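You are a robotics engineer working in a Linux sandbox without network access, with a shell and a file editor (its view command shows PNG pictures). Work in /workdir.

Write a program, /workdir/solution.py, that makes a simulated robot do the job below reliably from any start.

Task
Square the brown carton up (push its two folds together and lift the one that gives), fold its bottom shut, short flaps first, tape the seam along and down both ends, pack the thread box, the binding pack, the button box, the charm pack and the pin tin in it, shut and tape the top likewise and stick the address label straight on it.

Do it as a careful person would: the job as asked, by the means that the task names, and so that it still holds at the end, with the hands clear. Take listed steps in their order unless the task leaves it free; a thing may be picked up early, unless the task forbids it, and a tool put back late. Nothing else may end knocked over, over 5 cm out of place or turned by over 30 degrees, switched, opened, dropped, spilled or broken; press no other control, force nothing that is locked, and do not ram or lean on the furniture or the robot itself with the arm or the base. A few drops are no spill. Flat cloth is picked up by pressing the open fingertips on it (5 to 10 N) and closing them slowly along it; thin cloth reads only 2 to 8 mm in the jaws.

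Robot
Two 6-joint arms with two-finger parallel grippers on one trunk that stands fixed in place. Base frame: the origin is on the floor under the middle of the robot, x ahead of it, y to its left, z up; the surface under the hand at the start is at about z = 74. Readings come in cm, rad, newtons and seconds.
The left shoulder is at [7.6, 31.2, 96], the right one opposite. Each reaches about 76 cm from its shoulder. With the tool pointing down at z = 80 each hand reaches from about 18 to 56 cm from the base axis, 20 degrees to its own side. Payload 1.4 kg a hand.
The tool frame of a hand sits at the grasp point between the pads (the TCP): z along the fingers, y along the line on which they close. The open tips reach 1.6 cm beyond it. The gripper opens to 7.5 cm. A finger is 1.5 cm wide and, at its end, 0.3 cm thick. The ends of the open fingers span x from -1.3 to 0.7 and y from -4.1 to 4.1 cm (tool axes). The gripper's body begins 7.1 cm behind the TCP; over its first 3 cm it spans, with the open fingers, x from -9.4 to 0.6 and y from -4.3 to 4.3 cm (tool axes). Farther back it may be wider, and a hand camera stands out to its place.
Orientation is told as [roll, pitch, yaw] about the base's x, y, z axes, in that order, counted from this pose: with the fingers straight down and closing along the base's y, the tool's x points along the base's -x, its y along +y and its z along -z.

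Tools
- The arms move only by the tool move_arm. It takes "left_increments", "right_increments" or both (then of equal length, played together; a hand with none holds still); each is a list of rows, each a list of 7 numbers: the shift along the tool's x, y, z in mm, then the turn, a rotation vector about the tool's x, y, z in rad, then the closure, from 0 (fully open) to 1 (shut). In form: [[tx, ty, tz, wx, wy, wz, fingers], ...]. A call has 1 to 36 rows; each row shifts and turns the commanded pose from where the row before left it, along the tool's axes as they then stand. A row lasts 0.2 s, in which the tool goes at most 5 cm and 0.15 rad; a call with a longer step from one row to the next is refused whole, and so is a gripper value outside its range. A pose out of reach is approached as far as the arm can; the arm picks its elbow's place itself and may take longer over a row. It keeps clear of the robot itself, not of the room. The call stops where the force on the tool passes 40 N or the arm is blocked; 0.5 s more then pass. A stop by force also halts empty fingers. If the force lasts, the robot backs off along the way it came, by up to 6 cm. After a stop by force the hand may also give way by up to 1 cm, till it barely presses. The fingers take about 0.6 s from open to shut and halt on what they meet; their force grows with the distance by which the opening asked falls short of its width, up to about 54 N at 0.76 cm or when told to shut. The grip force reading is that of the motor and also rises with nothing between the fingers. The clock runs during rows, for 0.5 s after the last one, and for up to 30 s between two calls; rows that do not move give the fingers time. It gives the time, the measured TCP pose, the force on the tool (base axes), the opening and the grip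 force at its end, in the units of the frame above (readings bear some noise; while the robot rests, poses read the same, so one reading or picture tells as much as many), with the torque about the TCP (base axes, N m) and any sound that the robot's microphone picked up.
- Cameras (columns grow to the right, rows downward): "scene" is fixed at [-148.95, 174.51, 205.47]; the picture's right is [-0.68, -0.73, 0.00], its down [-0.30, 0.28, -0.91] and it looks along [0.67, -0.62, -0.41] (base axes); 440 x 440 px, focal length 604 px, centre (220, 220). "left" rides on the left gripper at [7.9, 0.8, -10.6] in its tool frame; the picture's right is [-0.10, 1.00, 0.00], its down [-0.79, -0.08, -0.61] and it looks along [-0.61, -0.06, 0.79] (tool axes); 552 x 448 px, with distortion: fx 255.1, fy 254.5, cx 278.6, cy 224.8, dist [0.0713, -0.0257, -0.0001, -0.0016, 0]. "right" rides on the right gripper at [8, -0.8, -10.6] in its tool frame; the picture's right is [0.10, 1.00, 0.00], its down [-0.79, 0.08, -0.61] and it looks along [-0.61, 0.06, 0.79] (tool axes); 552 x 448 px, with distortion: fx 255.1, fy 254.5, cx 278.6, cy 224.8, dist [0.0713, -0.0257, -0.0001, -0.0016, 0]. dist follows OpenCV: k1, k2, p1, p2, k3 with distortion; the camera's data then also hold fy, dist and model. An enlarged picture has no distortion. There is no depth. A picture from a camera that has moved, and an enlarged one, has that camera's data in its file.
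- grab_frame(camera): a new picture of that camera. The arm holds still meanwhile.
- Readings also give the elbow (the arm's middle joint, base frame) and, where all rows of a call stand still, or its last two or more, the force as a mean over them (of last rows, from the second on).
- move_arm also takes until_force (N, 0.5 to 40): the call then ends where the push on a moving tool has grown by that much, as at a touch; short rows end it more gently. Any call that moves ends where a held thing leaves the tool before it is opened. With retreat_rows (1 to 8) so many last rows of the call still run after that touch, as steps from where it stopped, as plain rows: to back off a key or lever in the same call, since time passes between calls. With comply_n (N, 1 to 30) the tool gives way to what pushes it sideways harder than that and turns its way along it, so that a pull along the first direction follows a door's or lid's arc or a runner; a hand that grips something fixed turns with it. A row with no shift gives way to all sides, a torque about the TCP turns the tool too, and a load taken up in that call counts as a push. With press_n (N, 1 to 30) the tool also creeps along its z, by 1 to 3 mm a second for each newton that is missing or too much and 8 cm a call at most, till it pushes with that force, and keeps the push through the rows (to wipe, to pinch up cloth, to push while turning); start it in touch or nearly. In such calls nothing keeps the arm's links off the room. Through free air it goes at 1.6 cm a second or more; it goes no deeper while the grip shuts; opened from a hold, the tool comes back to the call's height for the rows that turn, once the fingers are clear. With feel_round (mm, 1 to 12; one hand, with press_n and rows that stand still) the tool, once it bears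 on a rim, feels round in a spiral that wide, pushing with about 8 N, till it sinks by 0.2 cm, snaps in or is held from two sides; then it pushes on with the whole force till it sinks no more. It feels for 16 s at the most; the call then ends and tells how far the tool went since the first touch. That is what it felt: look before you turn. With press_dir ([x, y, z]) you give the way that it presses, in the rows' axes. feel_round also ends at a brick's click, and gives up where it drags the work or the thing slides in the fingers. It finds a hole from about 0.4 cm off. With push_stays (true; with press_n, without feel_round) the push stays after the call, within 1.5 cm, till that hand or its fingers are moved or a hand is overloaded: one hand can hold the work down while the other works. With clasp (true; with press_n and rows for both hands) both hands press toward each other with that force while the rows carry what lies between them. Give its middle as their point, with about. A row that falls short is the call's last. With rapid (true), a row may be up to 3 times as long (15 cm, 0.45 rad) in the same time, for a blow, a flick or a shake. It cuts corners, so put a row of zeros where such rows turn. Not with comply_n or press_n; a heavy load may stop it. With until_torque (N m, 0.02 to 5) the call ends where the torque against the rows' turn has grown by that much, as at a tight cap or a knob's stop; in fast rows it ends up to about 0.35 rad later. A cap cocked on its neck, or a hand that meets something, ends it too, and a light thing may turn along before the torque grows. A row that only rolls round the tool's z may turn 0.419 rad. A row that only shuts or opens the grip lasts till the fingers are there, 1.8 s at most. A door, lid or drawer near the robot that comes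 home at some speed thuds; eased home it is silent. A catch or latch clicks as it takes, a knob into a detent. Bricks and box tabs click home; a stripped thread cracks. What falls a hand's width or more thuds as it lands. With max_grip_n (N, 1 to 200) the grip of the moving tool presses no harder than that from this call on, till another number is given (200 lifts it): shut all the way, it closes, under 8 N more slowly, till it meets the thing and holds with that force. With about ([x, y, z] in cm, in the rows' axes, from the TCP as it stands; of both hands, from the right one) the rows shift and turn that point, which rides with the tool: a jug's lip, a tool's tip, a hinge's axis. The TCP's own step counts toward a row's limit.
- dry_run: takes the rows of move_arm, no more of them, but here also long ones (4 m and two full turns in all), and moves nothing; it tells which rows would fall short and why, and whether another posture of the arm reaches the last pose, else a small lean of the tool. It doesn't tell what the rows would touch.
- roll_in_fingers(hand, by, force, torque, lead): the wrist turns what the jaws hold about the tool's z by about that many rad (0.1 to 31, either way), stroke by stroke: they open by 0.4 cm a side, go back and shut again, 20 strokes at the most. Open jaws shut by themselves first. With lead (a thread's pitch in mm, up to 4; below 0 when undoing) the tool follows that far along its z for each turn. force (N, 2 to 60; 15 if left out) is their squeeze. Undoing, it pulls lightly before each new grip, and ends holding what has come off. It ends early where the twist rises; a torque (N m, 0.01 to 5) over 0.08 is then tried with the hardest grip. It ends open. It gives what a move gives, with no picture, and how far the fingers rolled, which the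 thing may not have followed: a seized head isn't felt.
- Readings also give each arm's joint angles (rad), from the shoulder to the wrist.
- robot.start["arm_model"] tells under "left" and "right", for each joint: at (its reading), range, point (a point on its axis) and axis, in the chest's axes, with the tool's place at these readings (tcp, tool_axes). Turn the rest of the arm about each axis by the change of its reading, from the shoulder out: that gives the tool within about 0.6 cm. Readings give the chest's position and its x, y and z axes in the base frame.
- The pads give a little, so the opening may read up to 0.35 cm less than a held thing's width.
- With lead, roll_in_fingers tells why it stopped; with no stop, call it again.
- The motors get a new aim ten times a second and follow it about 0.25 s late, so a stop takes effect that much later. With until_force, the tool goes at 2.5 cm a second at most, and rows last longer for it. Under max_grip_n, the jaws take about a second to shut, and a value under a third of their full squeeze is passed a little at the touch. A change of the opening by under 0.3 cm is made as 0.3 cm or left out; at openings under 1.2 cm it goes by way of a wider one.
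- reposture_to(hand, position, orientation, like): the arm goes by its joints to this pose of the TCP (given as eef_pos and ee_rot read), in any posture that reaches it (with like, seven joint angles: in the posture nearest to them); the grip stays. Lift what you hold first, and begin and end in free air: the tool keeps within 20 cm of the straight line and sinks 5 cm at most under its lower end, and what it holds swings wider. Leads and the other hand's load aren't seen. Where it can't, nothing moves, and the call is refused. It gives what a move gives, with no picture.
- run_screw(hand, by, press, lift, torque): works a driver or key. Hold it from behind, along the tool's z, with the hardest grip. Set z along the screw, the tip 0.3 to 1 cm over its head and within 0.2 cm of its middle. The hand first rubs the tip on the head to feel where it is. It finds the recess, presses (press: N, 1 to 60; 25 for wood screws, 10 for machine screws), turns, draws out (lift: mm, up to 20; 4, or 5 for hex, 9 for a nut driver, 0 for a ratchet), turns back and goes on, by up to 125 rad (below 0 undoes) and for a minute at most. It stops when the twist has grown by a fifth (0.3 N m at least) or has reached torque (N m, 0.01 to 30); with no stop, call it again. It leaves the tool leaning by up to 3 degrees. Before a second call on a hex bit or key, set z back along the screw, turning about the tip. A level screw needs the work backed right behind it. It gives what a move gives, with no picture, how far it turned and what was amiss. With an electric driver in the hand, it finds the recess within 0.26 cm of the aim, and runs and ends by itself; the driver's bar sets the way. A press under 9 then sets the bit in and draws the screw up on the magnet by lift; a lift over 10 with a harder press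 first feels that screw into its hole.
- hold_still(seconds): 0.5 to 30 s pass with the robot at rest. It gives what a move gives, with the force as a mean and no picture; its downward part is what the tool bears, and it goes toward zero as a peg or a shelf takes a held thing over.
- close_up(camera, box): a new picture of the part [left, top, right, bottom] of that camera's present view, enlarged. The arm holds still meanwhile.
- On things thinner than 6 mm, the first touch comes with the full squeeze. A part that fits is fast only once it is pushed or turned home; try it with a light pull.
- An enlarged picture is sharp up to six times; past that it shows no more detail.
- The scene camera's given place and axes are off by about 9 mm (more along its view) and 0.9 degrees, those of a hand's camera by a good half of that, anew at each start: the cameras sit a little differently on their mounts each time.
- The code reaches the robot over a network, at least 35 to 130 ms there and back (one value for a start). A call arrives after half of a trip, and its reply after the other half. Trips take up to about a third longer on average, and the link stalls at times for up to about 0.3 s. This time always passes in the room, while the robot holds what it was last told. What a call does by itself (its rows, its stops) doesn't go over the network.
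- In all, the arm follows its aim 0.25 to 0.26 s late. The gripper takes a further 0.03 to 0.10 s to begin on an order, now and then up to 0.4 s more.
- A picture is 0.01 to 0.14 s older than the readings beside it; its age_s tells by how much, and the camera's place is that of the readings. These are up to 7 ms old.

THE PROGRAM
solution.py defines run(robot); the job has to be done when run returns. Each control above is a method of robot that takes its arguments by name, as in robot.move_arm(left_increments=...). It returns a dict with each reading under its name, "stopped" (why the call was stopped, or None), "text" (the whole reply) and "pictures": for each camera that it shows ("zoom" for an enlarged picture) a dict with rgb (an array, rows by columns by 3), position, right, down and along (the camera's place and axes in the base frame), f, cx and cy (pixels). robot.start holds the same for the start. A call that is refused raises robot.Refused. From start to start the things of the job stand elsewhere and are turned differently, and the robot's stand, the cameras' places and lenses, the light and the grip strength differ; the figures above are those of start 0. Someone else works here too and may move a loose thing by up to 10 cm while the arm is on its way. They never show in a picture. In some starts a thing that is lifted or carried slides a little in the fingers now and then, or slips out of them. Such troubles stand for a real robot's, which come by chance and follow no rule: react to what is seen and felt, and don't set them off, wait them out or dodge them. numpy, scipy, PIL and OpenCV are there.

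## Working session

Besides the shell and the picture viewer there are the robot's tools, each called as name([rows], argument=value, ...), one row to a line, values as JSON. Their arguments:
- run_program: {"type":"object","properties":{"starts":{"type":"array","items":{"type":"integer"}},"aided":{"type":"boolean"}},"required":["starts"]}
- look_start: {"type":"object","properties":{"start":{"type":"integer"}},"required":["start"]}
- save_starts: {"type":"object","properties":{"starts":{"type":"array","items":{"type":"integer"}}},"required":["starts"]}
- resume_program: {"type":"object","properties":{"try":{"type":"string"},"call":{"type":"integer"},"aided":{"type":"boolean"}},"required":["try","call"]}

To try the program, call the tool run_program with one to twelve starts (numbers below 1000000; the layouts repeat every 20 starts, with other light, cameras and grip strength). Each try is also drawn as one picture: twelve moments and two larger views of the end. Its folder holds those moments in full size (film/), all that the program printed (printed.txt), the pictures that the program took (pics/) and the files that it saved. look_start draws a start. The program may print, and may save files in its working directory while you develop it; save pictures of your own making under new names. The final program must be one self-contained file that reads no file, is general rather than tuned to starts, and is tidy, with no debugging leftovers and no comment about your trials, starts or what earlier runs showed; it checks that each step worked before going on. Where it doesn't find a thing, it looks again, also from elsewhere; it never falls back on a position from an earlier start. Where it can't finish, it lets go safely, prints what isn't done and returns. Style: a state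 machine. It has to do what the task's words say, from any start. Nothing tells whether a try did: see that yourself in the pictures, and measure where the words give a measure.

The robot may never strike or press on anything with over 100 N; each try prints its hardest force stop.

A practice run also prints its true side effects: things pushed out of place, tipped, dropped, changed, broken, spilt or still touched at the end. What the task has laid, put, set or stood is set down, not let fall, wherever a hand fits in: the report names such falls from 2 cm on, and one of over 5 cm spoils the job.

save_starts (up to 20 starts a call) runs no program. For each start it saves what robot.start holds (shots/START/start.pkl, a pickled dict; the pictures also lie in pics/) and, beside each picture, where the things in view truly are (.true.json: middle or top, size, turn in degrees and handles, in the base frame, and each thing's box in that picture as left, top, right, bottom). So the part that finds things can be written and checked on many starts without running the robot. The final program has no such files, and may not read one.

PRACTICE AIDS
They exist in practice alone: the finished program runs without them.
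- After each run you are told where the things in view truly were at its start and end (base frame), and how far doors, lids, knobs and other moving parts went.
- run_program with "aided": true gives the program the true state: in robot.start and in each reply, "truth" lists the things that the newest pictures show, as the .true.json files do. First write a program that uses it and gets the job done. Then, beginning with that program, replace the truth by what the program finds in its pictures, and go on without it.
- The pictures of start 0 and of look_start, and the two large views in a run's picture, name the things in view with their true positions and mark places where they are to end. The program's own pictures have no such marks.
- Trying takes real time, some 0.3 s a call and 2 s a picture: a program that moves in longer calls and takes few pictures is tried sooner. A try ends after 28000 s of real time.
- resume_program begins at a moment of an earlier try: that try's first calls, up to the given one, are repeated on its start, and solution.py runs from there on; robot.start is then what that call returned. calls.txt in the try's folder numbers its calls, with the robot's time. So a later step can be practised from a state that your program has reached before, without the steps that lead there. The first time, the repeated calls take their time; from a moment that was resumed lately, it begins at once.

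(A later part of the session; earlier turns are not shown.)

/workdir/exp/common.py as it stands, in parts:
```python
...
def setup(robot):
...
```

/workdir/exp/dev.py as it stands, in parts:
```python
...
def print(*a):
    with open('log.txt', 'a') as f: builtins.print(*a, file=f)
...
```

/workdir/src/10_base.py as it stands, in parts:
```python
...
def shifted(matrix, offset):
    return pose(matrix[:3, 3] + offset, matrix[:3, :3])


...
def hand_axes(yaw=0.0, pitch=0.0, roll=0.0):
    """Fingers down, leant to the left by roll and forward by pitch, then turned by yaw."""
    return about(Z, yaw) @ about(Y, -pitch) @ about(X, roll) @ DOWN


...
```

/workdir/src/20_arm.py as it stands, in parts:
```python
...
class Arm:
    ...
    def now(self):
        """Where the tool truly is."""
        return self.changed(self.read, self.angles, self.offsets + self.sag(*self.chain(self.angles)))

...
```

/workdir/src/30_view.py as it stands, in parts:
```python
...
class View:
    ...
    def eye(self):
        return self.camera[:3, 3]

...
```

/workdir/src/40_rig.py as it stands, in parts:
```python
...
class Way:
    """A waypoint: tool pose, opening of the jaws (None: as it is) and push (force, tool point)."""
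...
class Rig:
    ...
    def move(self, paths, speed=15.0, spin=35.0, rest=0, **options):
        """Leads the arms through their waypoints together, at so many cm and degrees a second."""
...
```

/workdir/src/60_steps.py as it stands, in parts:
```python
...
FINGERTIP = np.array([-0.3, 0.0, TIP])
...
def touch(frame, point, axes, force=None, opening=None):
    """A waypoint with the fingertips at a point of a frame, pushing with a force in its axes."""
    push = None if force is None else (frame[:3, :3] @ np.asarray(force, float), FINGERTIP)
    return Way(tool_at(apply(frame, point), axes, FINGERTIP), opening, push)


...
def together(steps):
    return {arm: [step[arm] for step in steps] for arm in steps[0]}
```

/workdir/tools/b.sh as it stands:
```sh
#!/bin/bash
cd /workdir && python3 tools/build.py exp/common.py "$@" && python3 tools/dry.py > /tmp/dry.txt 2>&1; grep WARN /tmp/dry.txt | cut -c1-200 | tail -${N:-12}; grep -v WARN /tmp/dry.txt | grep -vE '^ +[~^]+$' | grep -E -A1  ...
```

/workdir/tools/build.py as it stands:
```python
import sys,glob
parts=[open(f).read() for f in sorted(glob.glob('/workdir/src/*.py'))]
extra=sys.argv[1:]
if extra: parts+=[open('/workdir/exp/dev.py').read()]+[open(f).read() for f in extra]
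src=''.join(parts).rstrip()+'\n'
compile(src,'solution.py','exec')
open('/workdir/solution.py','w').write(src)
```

```bash
cd /workdir && cat > exp/e10.py <<'EOF'
def run(robot):
    rig=setup(robot);L,R=rig.arms; I=np.eye(4)
    for name,(p,r,pre,op) in dict(closed=(25,0,0,0),opened65=(25,0,0,6.5),closedto65=(25,0,7.5,6.5),to3=(25,0,7.5,3),opened3=(25,0,0,3),opened15=(25,0,0,1.5),v=(3,0,0,5),p45=(45,0,0,5),side=(15,35,0,0),sideopen=(15,35,0,4)).items():
        def at(dy,z,f,op=op): return {a:touch(I,(38.5,(-6 if a is L else -26)+dy*a.side,z+(74.95 if a is L else 75.25)),hand_axes(0,p,-r*a.side),(0,0,-f),op) for a in rig.arms}
        rig.move(at(0,3,0,pre),rest=3); rig.move(at(0,3,0),rest=3); rig.move(together([at(0,0,0),at(0,0,12)]),speed=5); out=f'{name}: '
        for dy in(2,5):
            rig.move(at(dy,0,12),speed=3,rest=2); out+=' | '+' '.join(f'{a.force[1]:.0f}/{a.force[2]:.0f} e{(a.now()-a.goal)[1,3]:.1f}' for a in rig.arms)
        print(out)
        rig.move({a:Way(a.now(),None,((0,0,-3),FINGERTIP)) for a in rig.arms}); rig.move({a:shifted(a.goal,2*Z) for a in rig.arms})
EOF
N=0 tools/b.sh exp/e10.py
```

```text
dry ok, t=126
```

```bash
cd /workdir; ls . src exp tools; cat exp/e10.py; cat exp/common.py
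```

```text
.:
exp
pics
runs
shots
solution.py
src
start0
tools
v

exp:
common.py
core0.py
dev.py
e1.py
e10.py
e2.py
e3.py
e4.py
e5.py
e6.py
e7.py
e8.py
e9.py
fitcal.py
fitcal2.py
grid0.py
kin0.py

src:
10_base.py
20_arm.py
25_space.py
30_view.py
40_rig.py
60_steps.py

tools:
b.sh
build.py
clear.py
dry.py
last.sh
lib.py
mont.py
ortho.py
def run(robot):
    rig=setup(robot);L,R=rig.arms; I=np.eye(4)
    for name,(p,r,pre,op) in dict(closed=(25,0,0,0),opened65=(25,0,0,6.5),closedto65=(25,0,7.5,6.5),to3=(25,0,7.5,3),opened3=(25,0,0,3),opened15=(25,0,0,1.5),v=(3,0,0,5),p45=(45,0,0,5),side=(15,35,0,0),sideopen=(15,35,0,4)).items():
        def at(dy,z,f,op=op): return {a:touch(I,(38.5,(-6 if a is L else -26)+dy*a.side,z+(74.95 if a is L else 75.25)),hand_axes(0,p,-r*a.side),(0,0,-f),op) for a in rig.arms}
        rig.move(at(0,3,0,pre),rest=3); rig.move(at(0,3,0),rest=3); rig.move(together([at(0,0,0),at(0,0,12)]),speed=5); out=f'{name}: '
        for dy in(2,5):
            rig.move(at(dy,0,12),speed=3,rest=2); out+=' | '+' '.join(f'{a.force[1]:.0f}/{a.force[2]:.0f} e{(a.now()-a.goal)[1,3]:.1f}' for a in rig.arms)
        print(out)
        rig.move({a:Way(a.now(),None,((0,0,-3),FINGERTIP)) for a in rig.arms}); rig.move({a:shifted(a.goal,2*Z) for a in rig.arms})
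SURVEY=[(33,28,96,0,0,0),(38,16,92,-45,5,10),(46,22,93,-70,15,-10),(45,36,89,-10,5,-20),(36,42,88,50,15,10),(30,32,90,60,25,-20),(32,20,95,10,0,-10)]
def setup(robot):
    rig=Rig(Spy(robot)); rig.scene_pic=robot.start['pictures']['scene']; views=[]
    for x,y,z,yaw,pitch,roll in SURVEY:
        rig.move({a:pose((x,y*a.side-(8 if a.side<0 else 0),z),hand_axes(yaw*a.side,pitch,roll*a.side)) for a in rig.arms},speed=22,spin=40)
        if not DRY: views+=[rig.look(a) for a in rig.arms]
    print('cal',rig.calibration.solve(views),rig.calibration.mat,[np.degrees(a.offsets) for a in rig.arms])
    for a in rig.arms: a.goal=a.now()
    rig.things={'feeder':[block(np.eye(4),(13,12,7.6),(62,-31,77.8))],'items':[block(np.eye(4),(23,20,3.7),(47,21,75.85))],'gun':[block(np.eye(4),(30.7,12.5,5.8),(44.9,-47,76.9))]}
    return rig
def see(rig,tag,centre=None,size=24):
    shot(rig,tag,centre,size); state(rig,tag)
def brief(rig,tag,centre=None,size=24):
    shot(rig,tag,centre,size); T=things(rig); s=f'[{rig.robot.n} t={rig.robot.last["time_s"]}] {tag}:'
    for n in ('brown carton','red tape gun'):
        if n in T: s+=f' {n.split()[-1]} {T[n]["centre"]} yaw {T[n]["yaw"]} tilt {T[n]["tilt"]};'
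    s+=' '+' '.join(''.join(w[0] for w in n.split()[2:])+'='+str(int(t['now'])) for n,t in sorted(T.items()) if 'now' in t)
    for a in rig.arms:
        d=a.now(); s+=f' |{a.name[0]} e{(d[:3,3]-a.goal[:3,3]).round(1)} F{a.force.round(0)} o{a.opening}'
    print(s)
def snap(rig,arm,tag):
    if DRY: return
    v=rig.look(arm); SHOT[0]+=1; os.makedirs('h',exist_ok=True); cv2.imwrite(f'h/{SHOT[0]:02d}_{tag}.png',v.rgb[...,::-1]); return v
def zoom(rig,arm,tag,point,size):
    if DRY: return
    v=snap(rig,arm,tag); uv=v.project(np.array(point,float)); h=max(40,v.focal[0]*size/np.linalg.norm(point-v.eye)); uv=np.clip(uv,h,v.size-h)
    z=View(rig.robot.close_up(camera=arm.name,box=[int(uv[0]-h),int(uv[1]-h),int(uv[0]+h),int(uv[1]+h)])['pictures']['zoom'])
    z.camera=v.camera@inverse(v.told)@z.told
    cv2.imwrite(f'h/{SHOT[0]:02d}_{tag}_z.png',z.rgb[...,::-1]); keep(z,tag+'_z'); keep(v,tag); return z
def keep(v,tag):
    os.makedirs('k',exist_ok=True); pickle.dump({k:x for k,x in v.__dict__.items() if k!='arm'},open(f'k/{tag}.pkl','wb'))
def hands(rig): return ' '.join(f'{a.name[0]}:{a.now()[:3,3]}' for a in rig.arms)
def true_frame(rig,guess):
    """frame of the carton from the truth, with the axes nearest to the guess's"""
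    if DRY: return guess
    T=things(rig); c=np.array(T['brown carton']['centre']); u=about(Z,T['brown carton']['yaw'])@X; v=np.array(T['brown carton inside']['top'])-c
    best=None
    for sg in(1,):
        uu=u*sg; vv=v-uu*(v@uu); w=np.cross(uu,vv); zt=unit(-4.5*vv-8.1*w); n=np.cross(uu,zt)
        for A in(np.array([uu,n,np.cross(uu,n)]).T,):
            for F in(np.eye(3),np.diag([1.,-1,-1]),np.diag([-1.,-1,1]),np.diag([-1.,1,-1])):
                K=pose(c+8.175*n,A@F); d=gap(K,guess); d=d[0]+10*d[1]
                if best is None or d<best[0]: best=(d,K)
    return best[1]
def square(rig):
    L,R=rig.arms
    aL=hand_axes(0,0,-45);aR=hand_axes(0,0,0);tl=(-.1,0,1.6);tr=(-.1,0,0.6);x=39.5
    rig.move({L:[Way(tool_at((x,5,80),aL,tl),0),tool_at((x,4.3,74.2),aL,tl)],R:[Way(tool_at((x,-37.5,84),aR,tl),0),tool_at((x,-37.5,74.2),aR,tl)]})
    def at(th,f,roll=0,steep=None,tr=tr):
        t=np.radians(th);fold=np.array([x,-20.2-15.9*np.cos(t),74.4+15.9*np.sin(t)]);left=np.array([x,3.2,74.2]);d=unit(fold-left)
        dr=d if steep is None else np.array([0,-np.cos(np.radians(steep)),np.sin(np.radians(steep))])
        return {L:Way(tool_at(left,aL,tl),push=(d*(1,1,0)*f-Z*2,tl)),R:Way(tool_at(fold,hand_axes(0,min(th*.27,-roll,33),roll),tr),push=(-dr*f,tr))}
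    rig.move(together([at(th,f,tr=(-.1,0,1.1)) for th,f in((2,3),(5,16),(8,20),(12,18),(20,13))]),speed=4,spin=10)
    rig.move(together([at(th,f,r) for th,f,r in((30,9,0),(45,6,-10),(60,5,-20),(75,4,-30),(90,4,-40))]+[at(97,6,-45,70)]),speed=6,spin=20)
    rig.move({L:[shifted(L.goal,(0,5,6)),shifted(L.goal,(0,22,16))]})
    rig.move({R:[at(th,f,r,80)[R] for th,f,r in((105,6,-45),(120,5,-40),(135,4,-35))]},speed=6,spin=20); rig.robot.hold_still(seconds=6)
    rig.move({R:[at(th,f,-40,80)[R] for th,f in((120,1),(100,0),(85,0))]},speed=6,spin=20)
    rig.move({R:shifted(R.goal,(0,-5,6))})
```

```bash
cd /workdir; cat src/10_base.py src/20_arm.py src/25_space.py
```

```text
"""Squares up a flat carton, tapes its bottom, packs it, tapes its top and labels it.

Lengths are in cm, forces in N, angles in degrees where a name says so and else in rad.
Poses are 4 x 4 matrices in the base frame.
"""
from functools import lru_cache

import cv2
import numpy as np
from scipy import ndimage
from scipy.optimize import least_squares
from scipy.spatial.distance import cdist
from scipy.spatial.transform import Rotation

TABLE = 74.0                       # height of the mat
SQUARE = 2.54                      # side of a square of the mat's grid
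X, Y, Z = np.eye(3)
DOWN = np.diag([-1.0, 1.0, -1.0])  # tool axes with the fingers straight down
JAW = 7.5                          # widest opening
TIP = 1.6                          # how far the fingertips reach beyond the TCP


class Trouble(Exception):
    """A step did not come out as it should."""


# ---------------------------------------------------------------- geometry

def unit(v):
    v = np.asarray(v, float)
    return v / np.linalg.norm(v, axis=-1, keepdims=True)


def turn(vector):
    """Rotation matrix of a rotation vector."""
    return cv2.Rodrigues(np.asarray(vector, float))[0]


def turn_vector(matrix):
    return Rotation.from_matrix(matrix).as_rotvec()


def about(axis, degrees):
    return turn(np.asarray(axis, float) * np.radians(degrees))


def pose(position=(0, 0, 0), axes=np.eye(3)):
    matrix = np.eye(4)
    matrix[:3, :3] = axes
    matrix[:3, 3] = position
    return matrix


def inverse(matrix):
    return pose(-matrix[:3, :3].T @ matrix[:3, 3], matrix[:3, :3].T)


def apply(matrix, points):
    return np.asarray(points, float) @ matrix[:3, :3].T + matrix[:3, 3]


def shifted(matrix, offset):
    return pose(matrix[:3, 3] + offset, matrix[:3, :3])


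def between(a, b, share):
    """The pose that lies the given share of the way from a to b."""
    rotation = a[:3, :3] @ turn(share * turn_vector(a[:3, :3].T @ b[:3, :3]))
    return pose(a[:3, 3] + share * (b[:3, 3] - a[:3, 3]), rotation)


def gap(a, b):
    """Distance and angle between two poses."""
    return (np.linalg.norm(a[:3, 3] - b[:3, 3]),
            np.linalg.norm(turn_vector(a[:3, :3].T @ b[:3, :3])))


def flat_pose(x, y, z, yaw):
    return pose((x, y, z), about(Z, yaw))


def heading(matrix):
    """Direction of a pose's x axis in degrees."""
    return np.degrees(np.arctan2(matrix[1, 0], matrix[0, 0]))


def wrap(value, period=360.0):
    return (value + period / 2) % period - period / 2


def hand_axes(yaw=0.0, pitch=0.0, roll=0.0):
    """Fingers down, leant to the left by roll and forward by pitch, then turned by yaw."""
    return about(Z, yaw) @ about(Y, -pitch) @ about(X, roll) @ DOWN


def tool_at(point, axes, tool_point=(0, 0, 0)):
    """The tool pose that brings a point of the tool to a point of the room."""
    return pose(np.asarray(point, float) - axes @ np.asarray(tool_point, float), axes)


def nearest_rotation(matrix):
    u, _, vt = np.linalg.svd(matrix)
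    return u @ vt


# ---------------------------------------------------------------- one arm

JOINTS = [0, 1, 3, 4, 5, 6]                                 # the readings that are real joints
STIFFNESS = np.array([80.0, 80.0, 80.0, 10.0, 10.0, 10.0])  # of the motors, N m / rad
FLEX = np.radians([0.0, 0.05, 0.1, 0.35, 0.5, 0.0])         # bending that no reading shows, per N m
LINK_MASS = np.array([0.3, 1.3, 0.9, 0.4, 0.4, 0.65])
UPPER_ARM, FOREARM, FOREARM_KINK, WRIST = 26.4, 25.22, 0.2402, 7.39
WRIST_TO_TCP = np.array([4.4, 0.0, 16.66])


class Arm:
    """Kinematics of one arm, with the errors of its joint readings and of its camera's mount."""

    def __init__(self, name, start):
        model = start["arm_model"][name]
        chest = np.array(start["chest position"], float)
        self.name = name
        self.side = 1 if name == "left" else -1
        self.home_angles = np.array(model["at"])[JOINTS]
        self.limits = np.array(model["range"])[JOINTS]
        self.points = np.array(model["point"])[JOINTS] + chest
        self.axes = unit(np.array(model["axis"])[JOINTS])
        self.home = pose(np.array(model["tcp"]) + chest, nearest_rotation(np.array(model["tool_axes"]).T))
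        self.base = np.array([*self.points[0, :2], self.points[1, 2]])
        self.offsets = np.zeros(6)
        self.mount = np.zeros(6)
        self.load = None               # weight (N) and centre (tool frame) of what the hand carries
        self.cargo = np.zeros((0, 4))  # spheres that cover it
        self.take(start)
        self.command = self.read
        self.goal = self.now()
        self.closure = float(np.clip(1 - self.opening / JAW, 0, 1))

    def take(self, reply):
        name = self.name
        self.angles = np.array(reply[name + "_joint angles"])[JOINTS]
        axes = Rotation.from_euler("xyz", reply[name + "_ee_rot"]).as_matrix() @ DOWN
        self.read = pose(reply[name + "_eef_pos"], axes)
        self.opening = reply[name + "_opening"]
        self.force = np.array(reply.get(name + "_mean force", reply[name + "_wrist_force"]))

    def chain(self, angles):
        """Tool pose, and a point and the direction of each joint's axis."""
        moved = np.eye(4)
        points, axes = [], []
        for point, axis, change in zip(self.points, self.axes, angles - self.home_angles):
            points.append(apply(moved, point))
            axes.append(moved[:3, :3] @ axis)
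            rotation = turn(axis * change)
            moved = moved @ pose(point - rotation @ point, rotation)
        return moved @ self.home, np.array(points), np.array(axes)

    def solve(self, tool):
        """Joint angles for a tool pose, and their least distance from a limit (below 0: out of reach)."""
        wrist = apply(tool, -WRIST_TO_TCP) - self.base
        azimuth = np.arctan2(wrist[1], wrist[0])
        axes = turn(-azimuth * Z) @ tool[:3, :3]
        lean = np.arcsin(np.clip(axes[1, 2], -1, 1))
        dip = wrap(np.arctan2(axes[0, 2], axes[2, 2]) - 2.4, 2 * np.pi) + 2.4
        out = np.hypot(wrist[0], wrist[1]) - 2.0 - WRIST * np.sin(dip)
        up = wrist[2] - WRIST * np.cos(dip)
        cosine = (out ** 2 + up ** 2 - UPPER_ARM ** 2 - FOREARM ** 2) / (2 * UPPER_ARM * FOREARM)
        bend = np.arccos(np.clip(cosine, -1, 1))
        shoulder = np.arctan2(out, up) - np.arctan2(FOREARM * np.sin(bend), UPPER_ARM + FOREARM * np.cos(bend))
        elbow = bend + FOREARM_KINK
        rest = (turn((dip - np.pi) * Y) @ turn(lean * X) @ DOWN).T @ axes
        angles = np.array([-self.side * azimuth, shoulder, elbow, dip - shoulder - elbow,
                           np.pi / 2 + self.side * lean, -self.side * np.arctan2(rest[1, 0], rest[0, 0])])
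        room = min(np.min(angles - self.limits[:, 0]), np.min(self.limits[:, 1] - angles), 1 - cosine)
        return angles, room

    @staticmethod
    def torques(points, axes, at, force):
        return np.einsum("ij,ij->i", axes, np.cross(at - points, force)) / 100

    def load_torques(self, tool, points, axes):
        if self.load is None:
            return np.zeros(6)
        weight, centre = self.load
        return self.torques(points, axes, apply(tool, centre), -weight * Z)

    def sag(self, tool, points, axes):
        """How far each joint bends under the arm's own weight and its load."""
        centres = [points[0], points[1:3].mean(0), points[2:4].mean(0), points[4], points[5],
                   apply(tool, (-4, 0, -8))]
        total = self.load_torques(tool, points, axes)
        for link, (mass, centre) in enumerate(zip(LINK_MASS, centres)):
            total[:link + 1] += self.torques(points, axes, centre, -9.81 * mass * Z)[:link + 1]
        return FLEX * total

    def changed(self, tool, angles, change):
        """The tool pose after a small change of the joint angles."""
        return self.chain(angles + change)[0] @ inverse(self.chain(angles)[0]) @ tool

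    def now(self):
        """Where the tool truly is."""
        return self.changed(self.read, self.angles, self.offsets + self.sag(*self.chain(self.angles)))

    def aim(self, tool, push=None):
        """The command under which the tool rests at a pose while it pushes with (force, tool point)."""
        angles, _ = self.solve(tool)
        reached, points, axes = self.chain(angles)
        torques = -self.load_torques(reached, points, axes)
        change = -self.offsets - self.sag(reached, points, axes)
        if push is not None:
            pushing = self.torques(points, axes, apply(reached, push[1]), push[0])
            torques = torques + pushing
            change = change + FLEX * pushing
        return self.changed(tool, angles, change + torques / STIFFNESS)



# ---------------------------------------------------------------- room to move

def beads(start, end, radius, count):
    """A row of spheres (x, y, z, radius)."""
    return np.c_[np.linspace(start, end, count), np.full(count, radius)]


def carried(matrix, spheres):
    return np.c_[apply(matrix, spheres[:, :3]), spheres[:, 3]]


def block(frame, size, centre=(0, 0, 0)):
    """A box: its pose and half its size."""
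    return frame @ pose(centre), np.asarray(size, float) / 2


@lru_cache(maxsize=None)
def hand_spheres(side, opening):
    rows = [beads((-4.4, 0, -12), (-4.4, 0, -17), 3.3, 3), beads((-1, 0, -13), (6, 0.6 * side, -11), 0.6, 3),
            [(8, 0.8 * side, -10.6, 1.8)]]
    rows += [beads((-7.6, y, -8.4), (-1.0, y, -8.4), 1.6, 3) for y in (-2.8, 0, 2.8)]
    for up, front, thickness in ((0.3, -0.9, 0.3), (1.5, -2.1, 0.6), (3, -3.4, 0.9), (5, -5.4, 1.4), (7, -9.4, 1.8)):
        for sign in (-1, 1):
            y = sign * (opening / 2 + thickness - 0.3)
            rows.append(beads((0.3, y, TIP - up), (front + 0.3, y, TIP - up), 0.3, 2 + int(-front / 2.5)))
    return np.vstack(rows)


def body(arm, tool, opening):
    """Spheres that cover an arm and what it carries, or None where it cannot take the pose."""
    angles, room = arm.solve(tool)
    if room < 0.02:
        return None
    outward = turn(-arm.side * angles[0] * Z) @ X
    dip = angles[1:4].sum()
    ahead, back = outward * np.sin(dip) + Z * np.cos(dip), Z * np.sin(dip) - outward * np.cos(dip)
    elbow = arm.base + 2 * outward + UPPER_ARM * (outward * np.sin(angles[1]) + Z * np.cos(angles[1]))
    knuckle = apply(tool, -WRIST_TO_TCP)
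    wrist = knuckle - WRIST * ahead
    hand = np.vstack([hand_spheres(arm.side, round(opening, 1)), arm.cargo])
    return np.vstack([carried(tool, hand), beads(knuckle + 4 * back, knuckle + 6.5 * back, 3.2, 2),
                      beads(wrist, wrist + 4 * back + 3 * ahead, 3.4, 2), beads(elbow, wrist, 3.6, 7),
                      beads(elbow, (elbow + arm.base) / 2, 4.0, 4)])


def distance_to_blocks(spheres, blocks):
    frames, halves = np.array([b[0] for b in blocks]), np.array([b[1] for b in blocks])
    beyond = np.abs((spheres[None, :, :3] - frames[:, None, :3, 3]) @ frames[:, :3, :3]) - halves[:, None]
    outside = np.linalg.norm(np.maximum(beyond, 0), axis=2) + np.minimum(beyond.max(2), 0)
    return (outside - spheres[:, 3]).min()


def distance_between(a, b):
    return (cdist(a[:, :3], b[:, :3]) - a[:, 3:] - b[:, 3]).min()


FURNITURE = [block(np.eye(4), (80, 200, 20), (63, 0, TABLE - 10)),              # table
             block(np.eye(4), (25, 76, 9), (1.5, 0, 87.5)),                     # plate that bears the arms
             block(np.eye(4), (10, 10, 80), (0, 0, 130)),                       # mast
             block(pose((66, 0, TABLE), about(Y, 20)), (20, 44, 34), (10, 0, 17))]  # instruction board
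```

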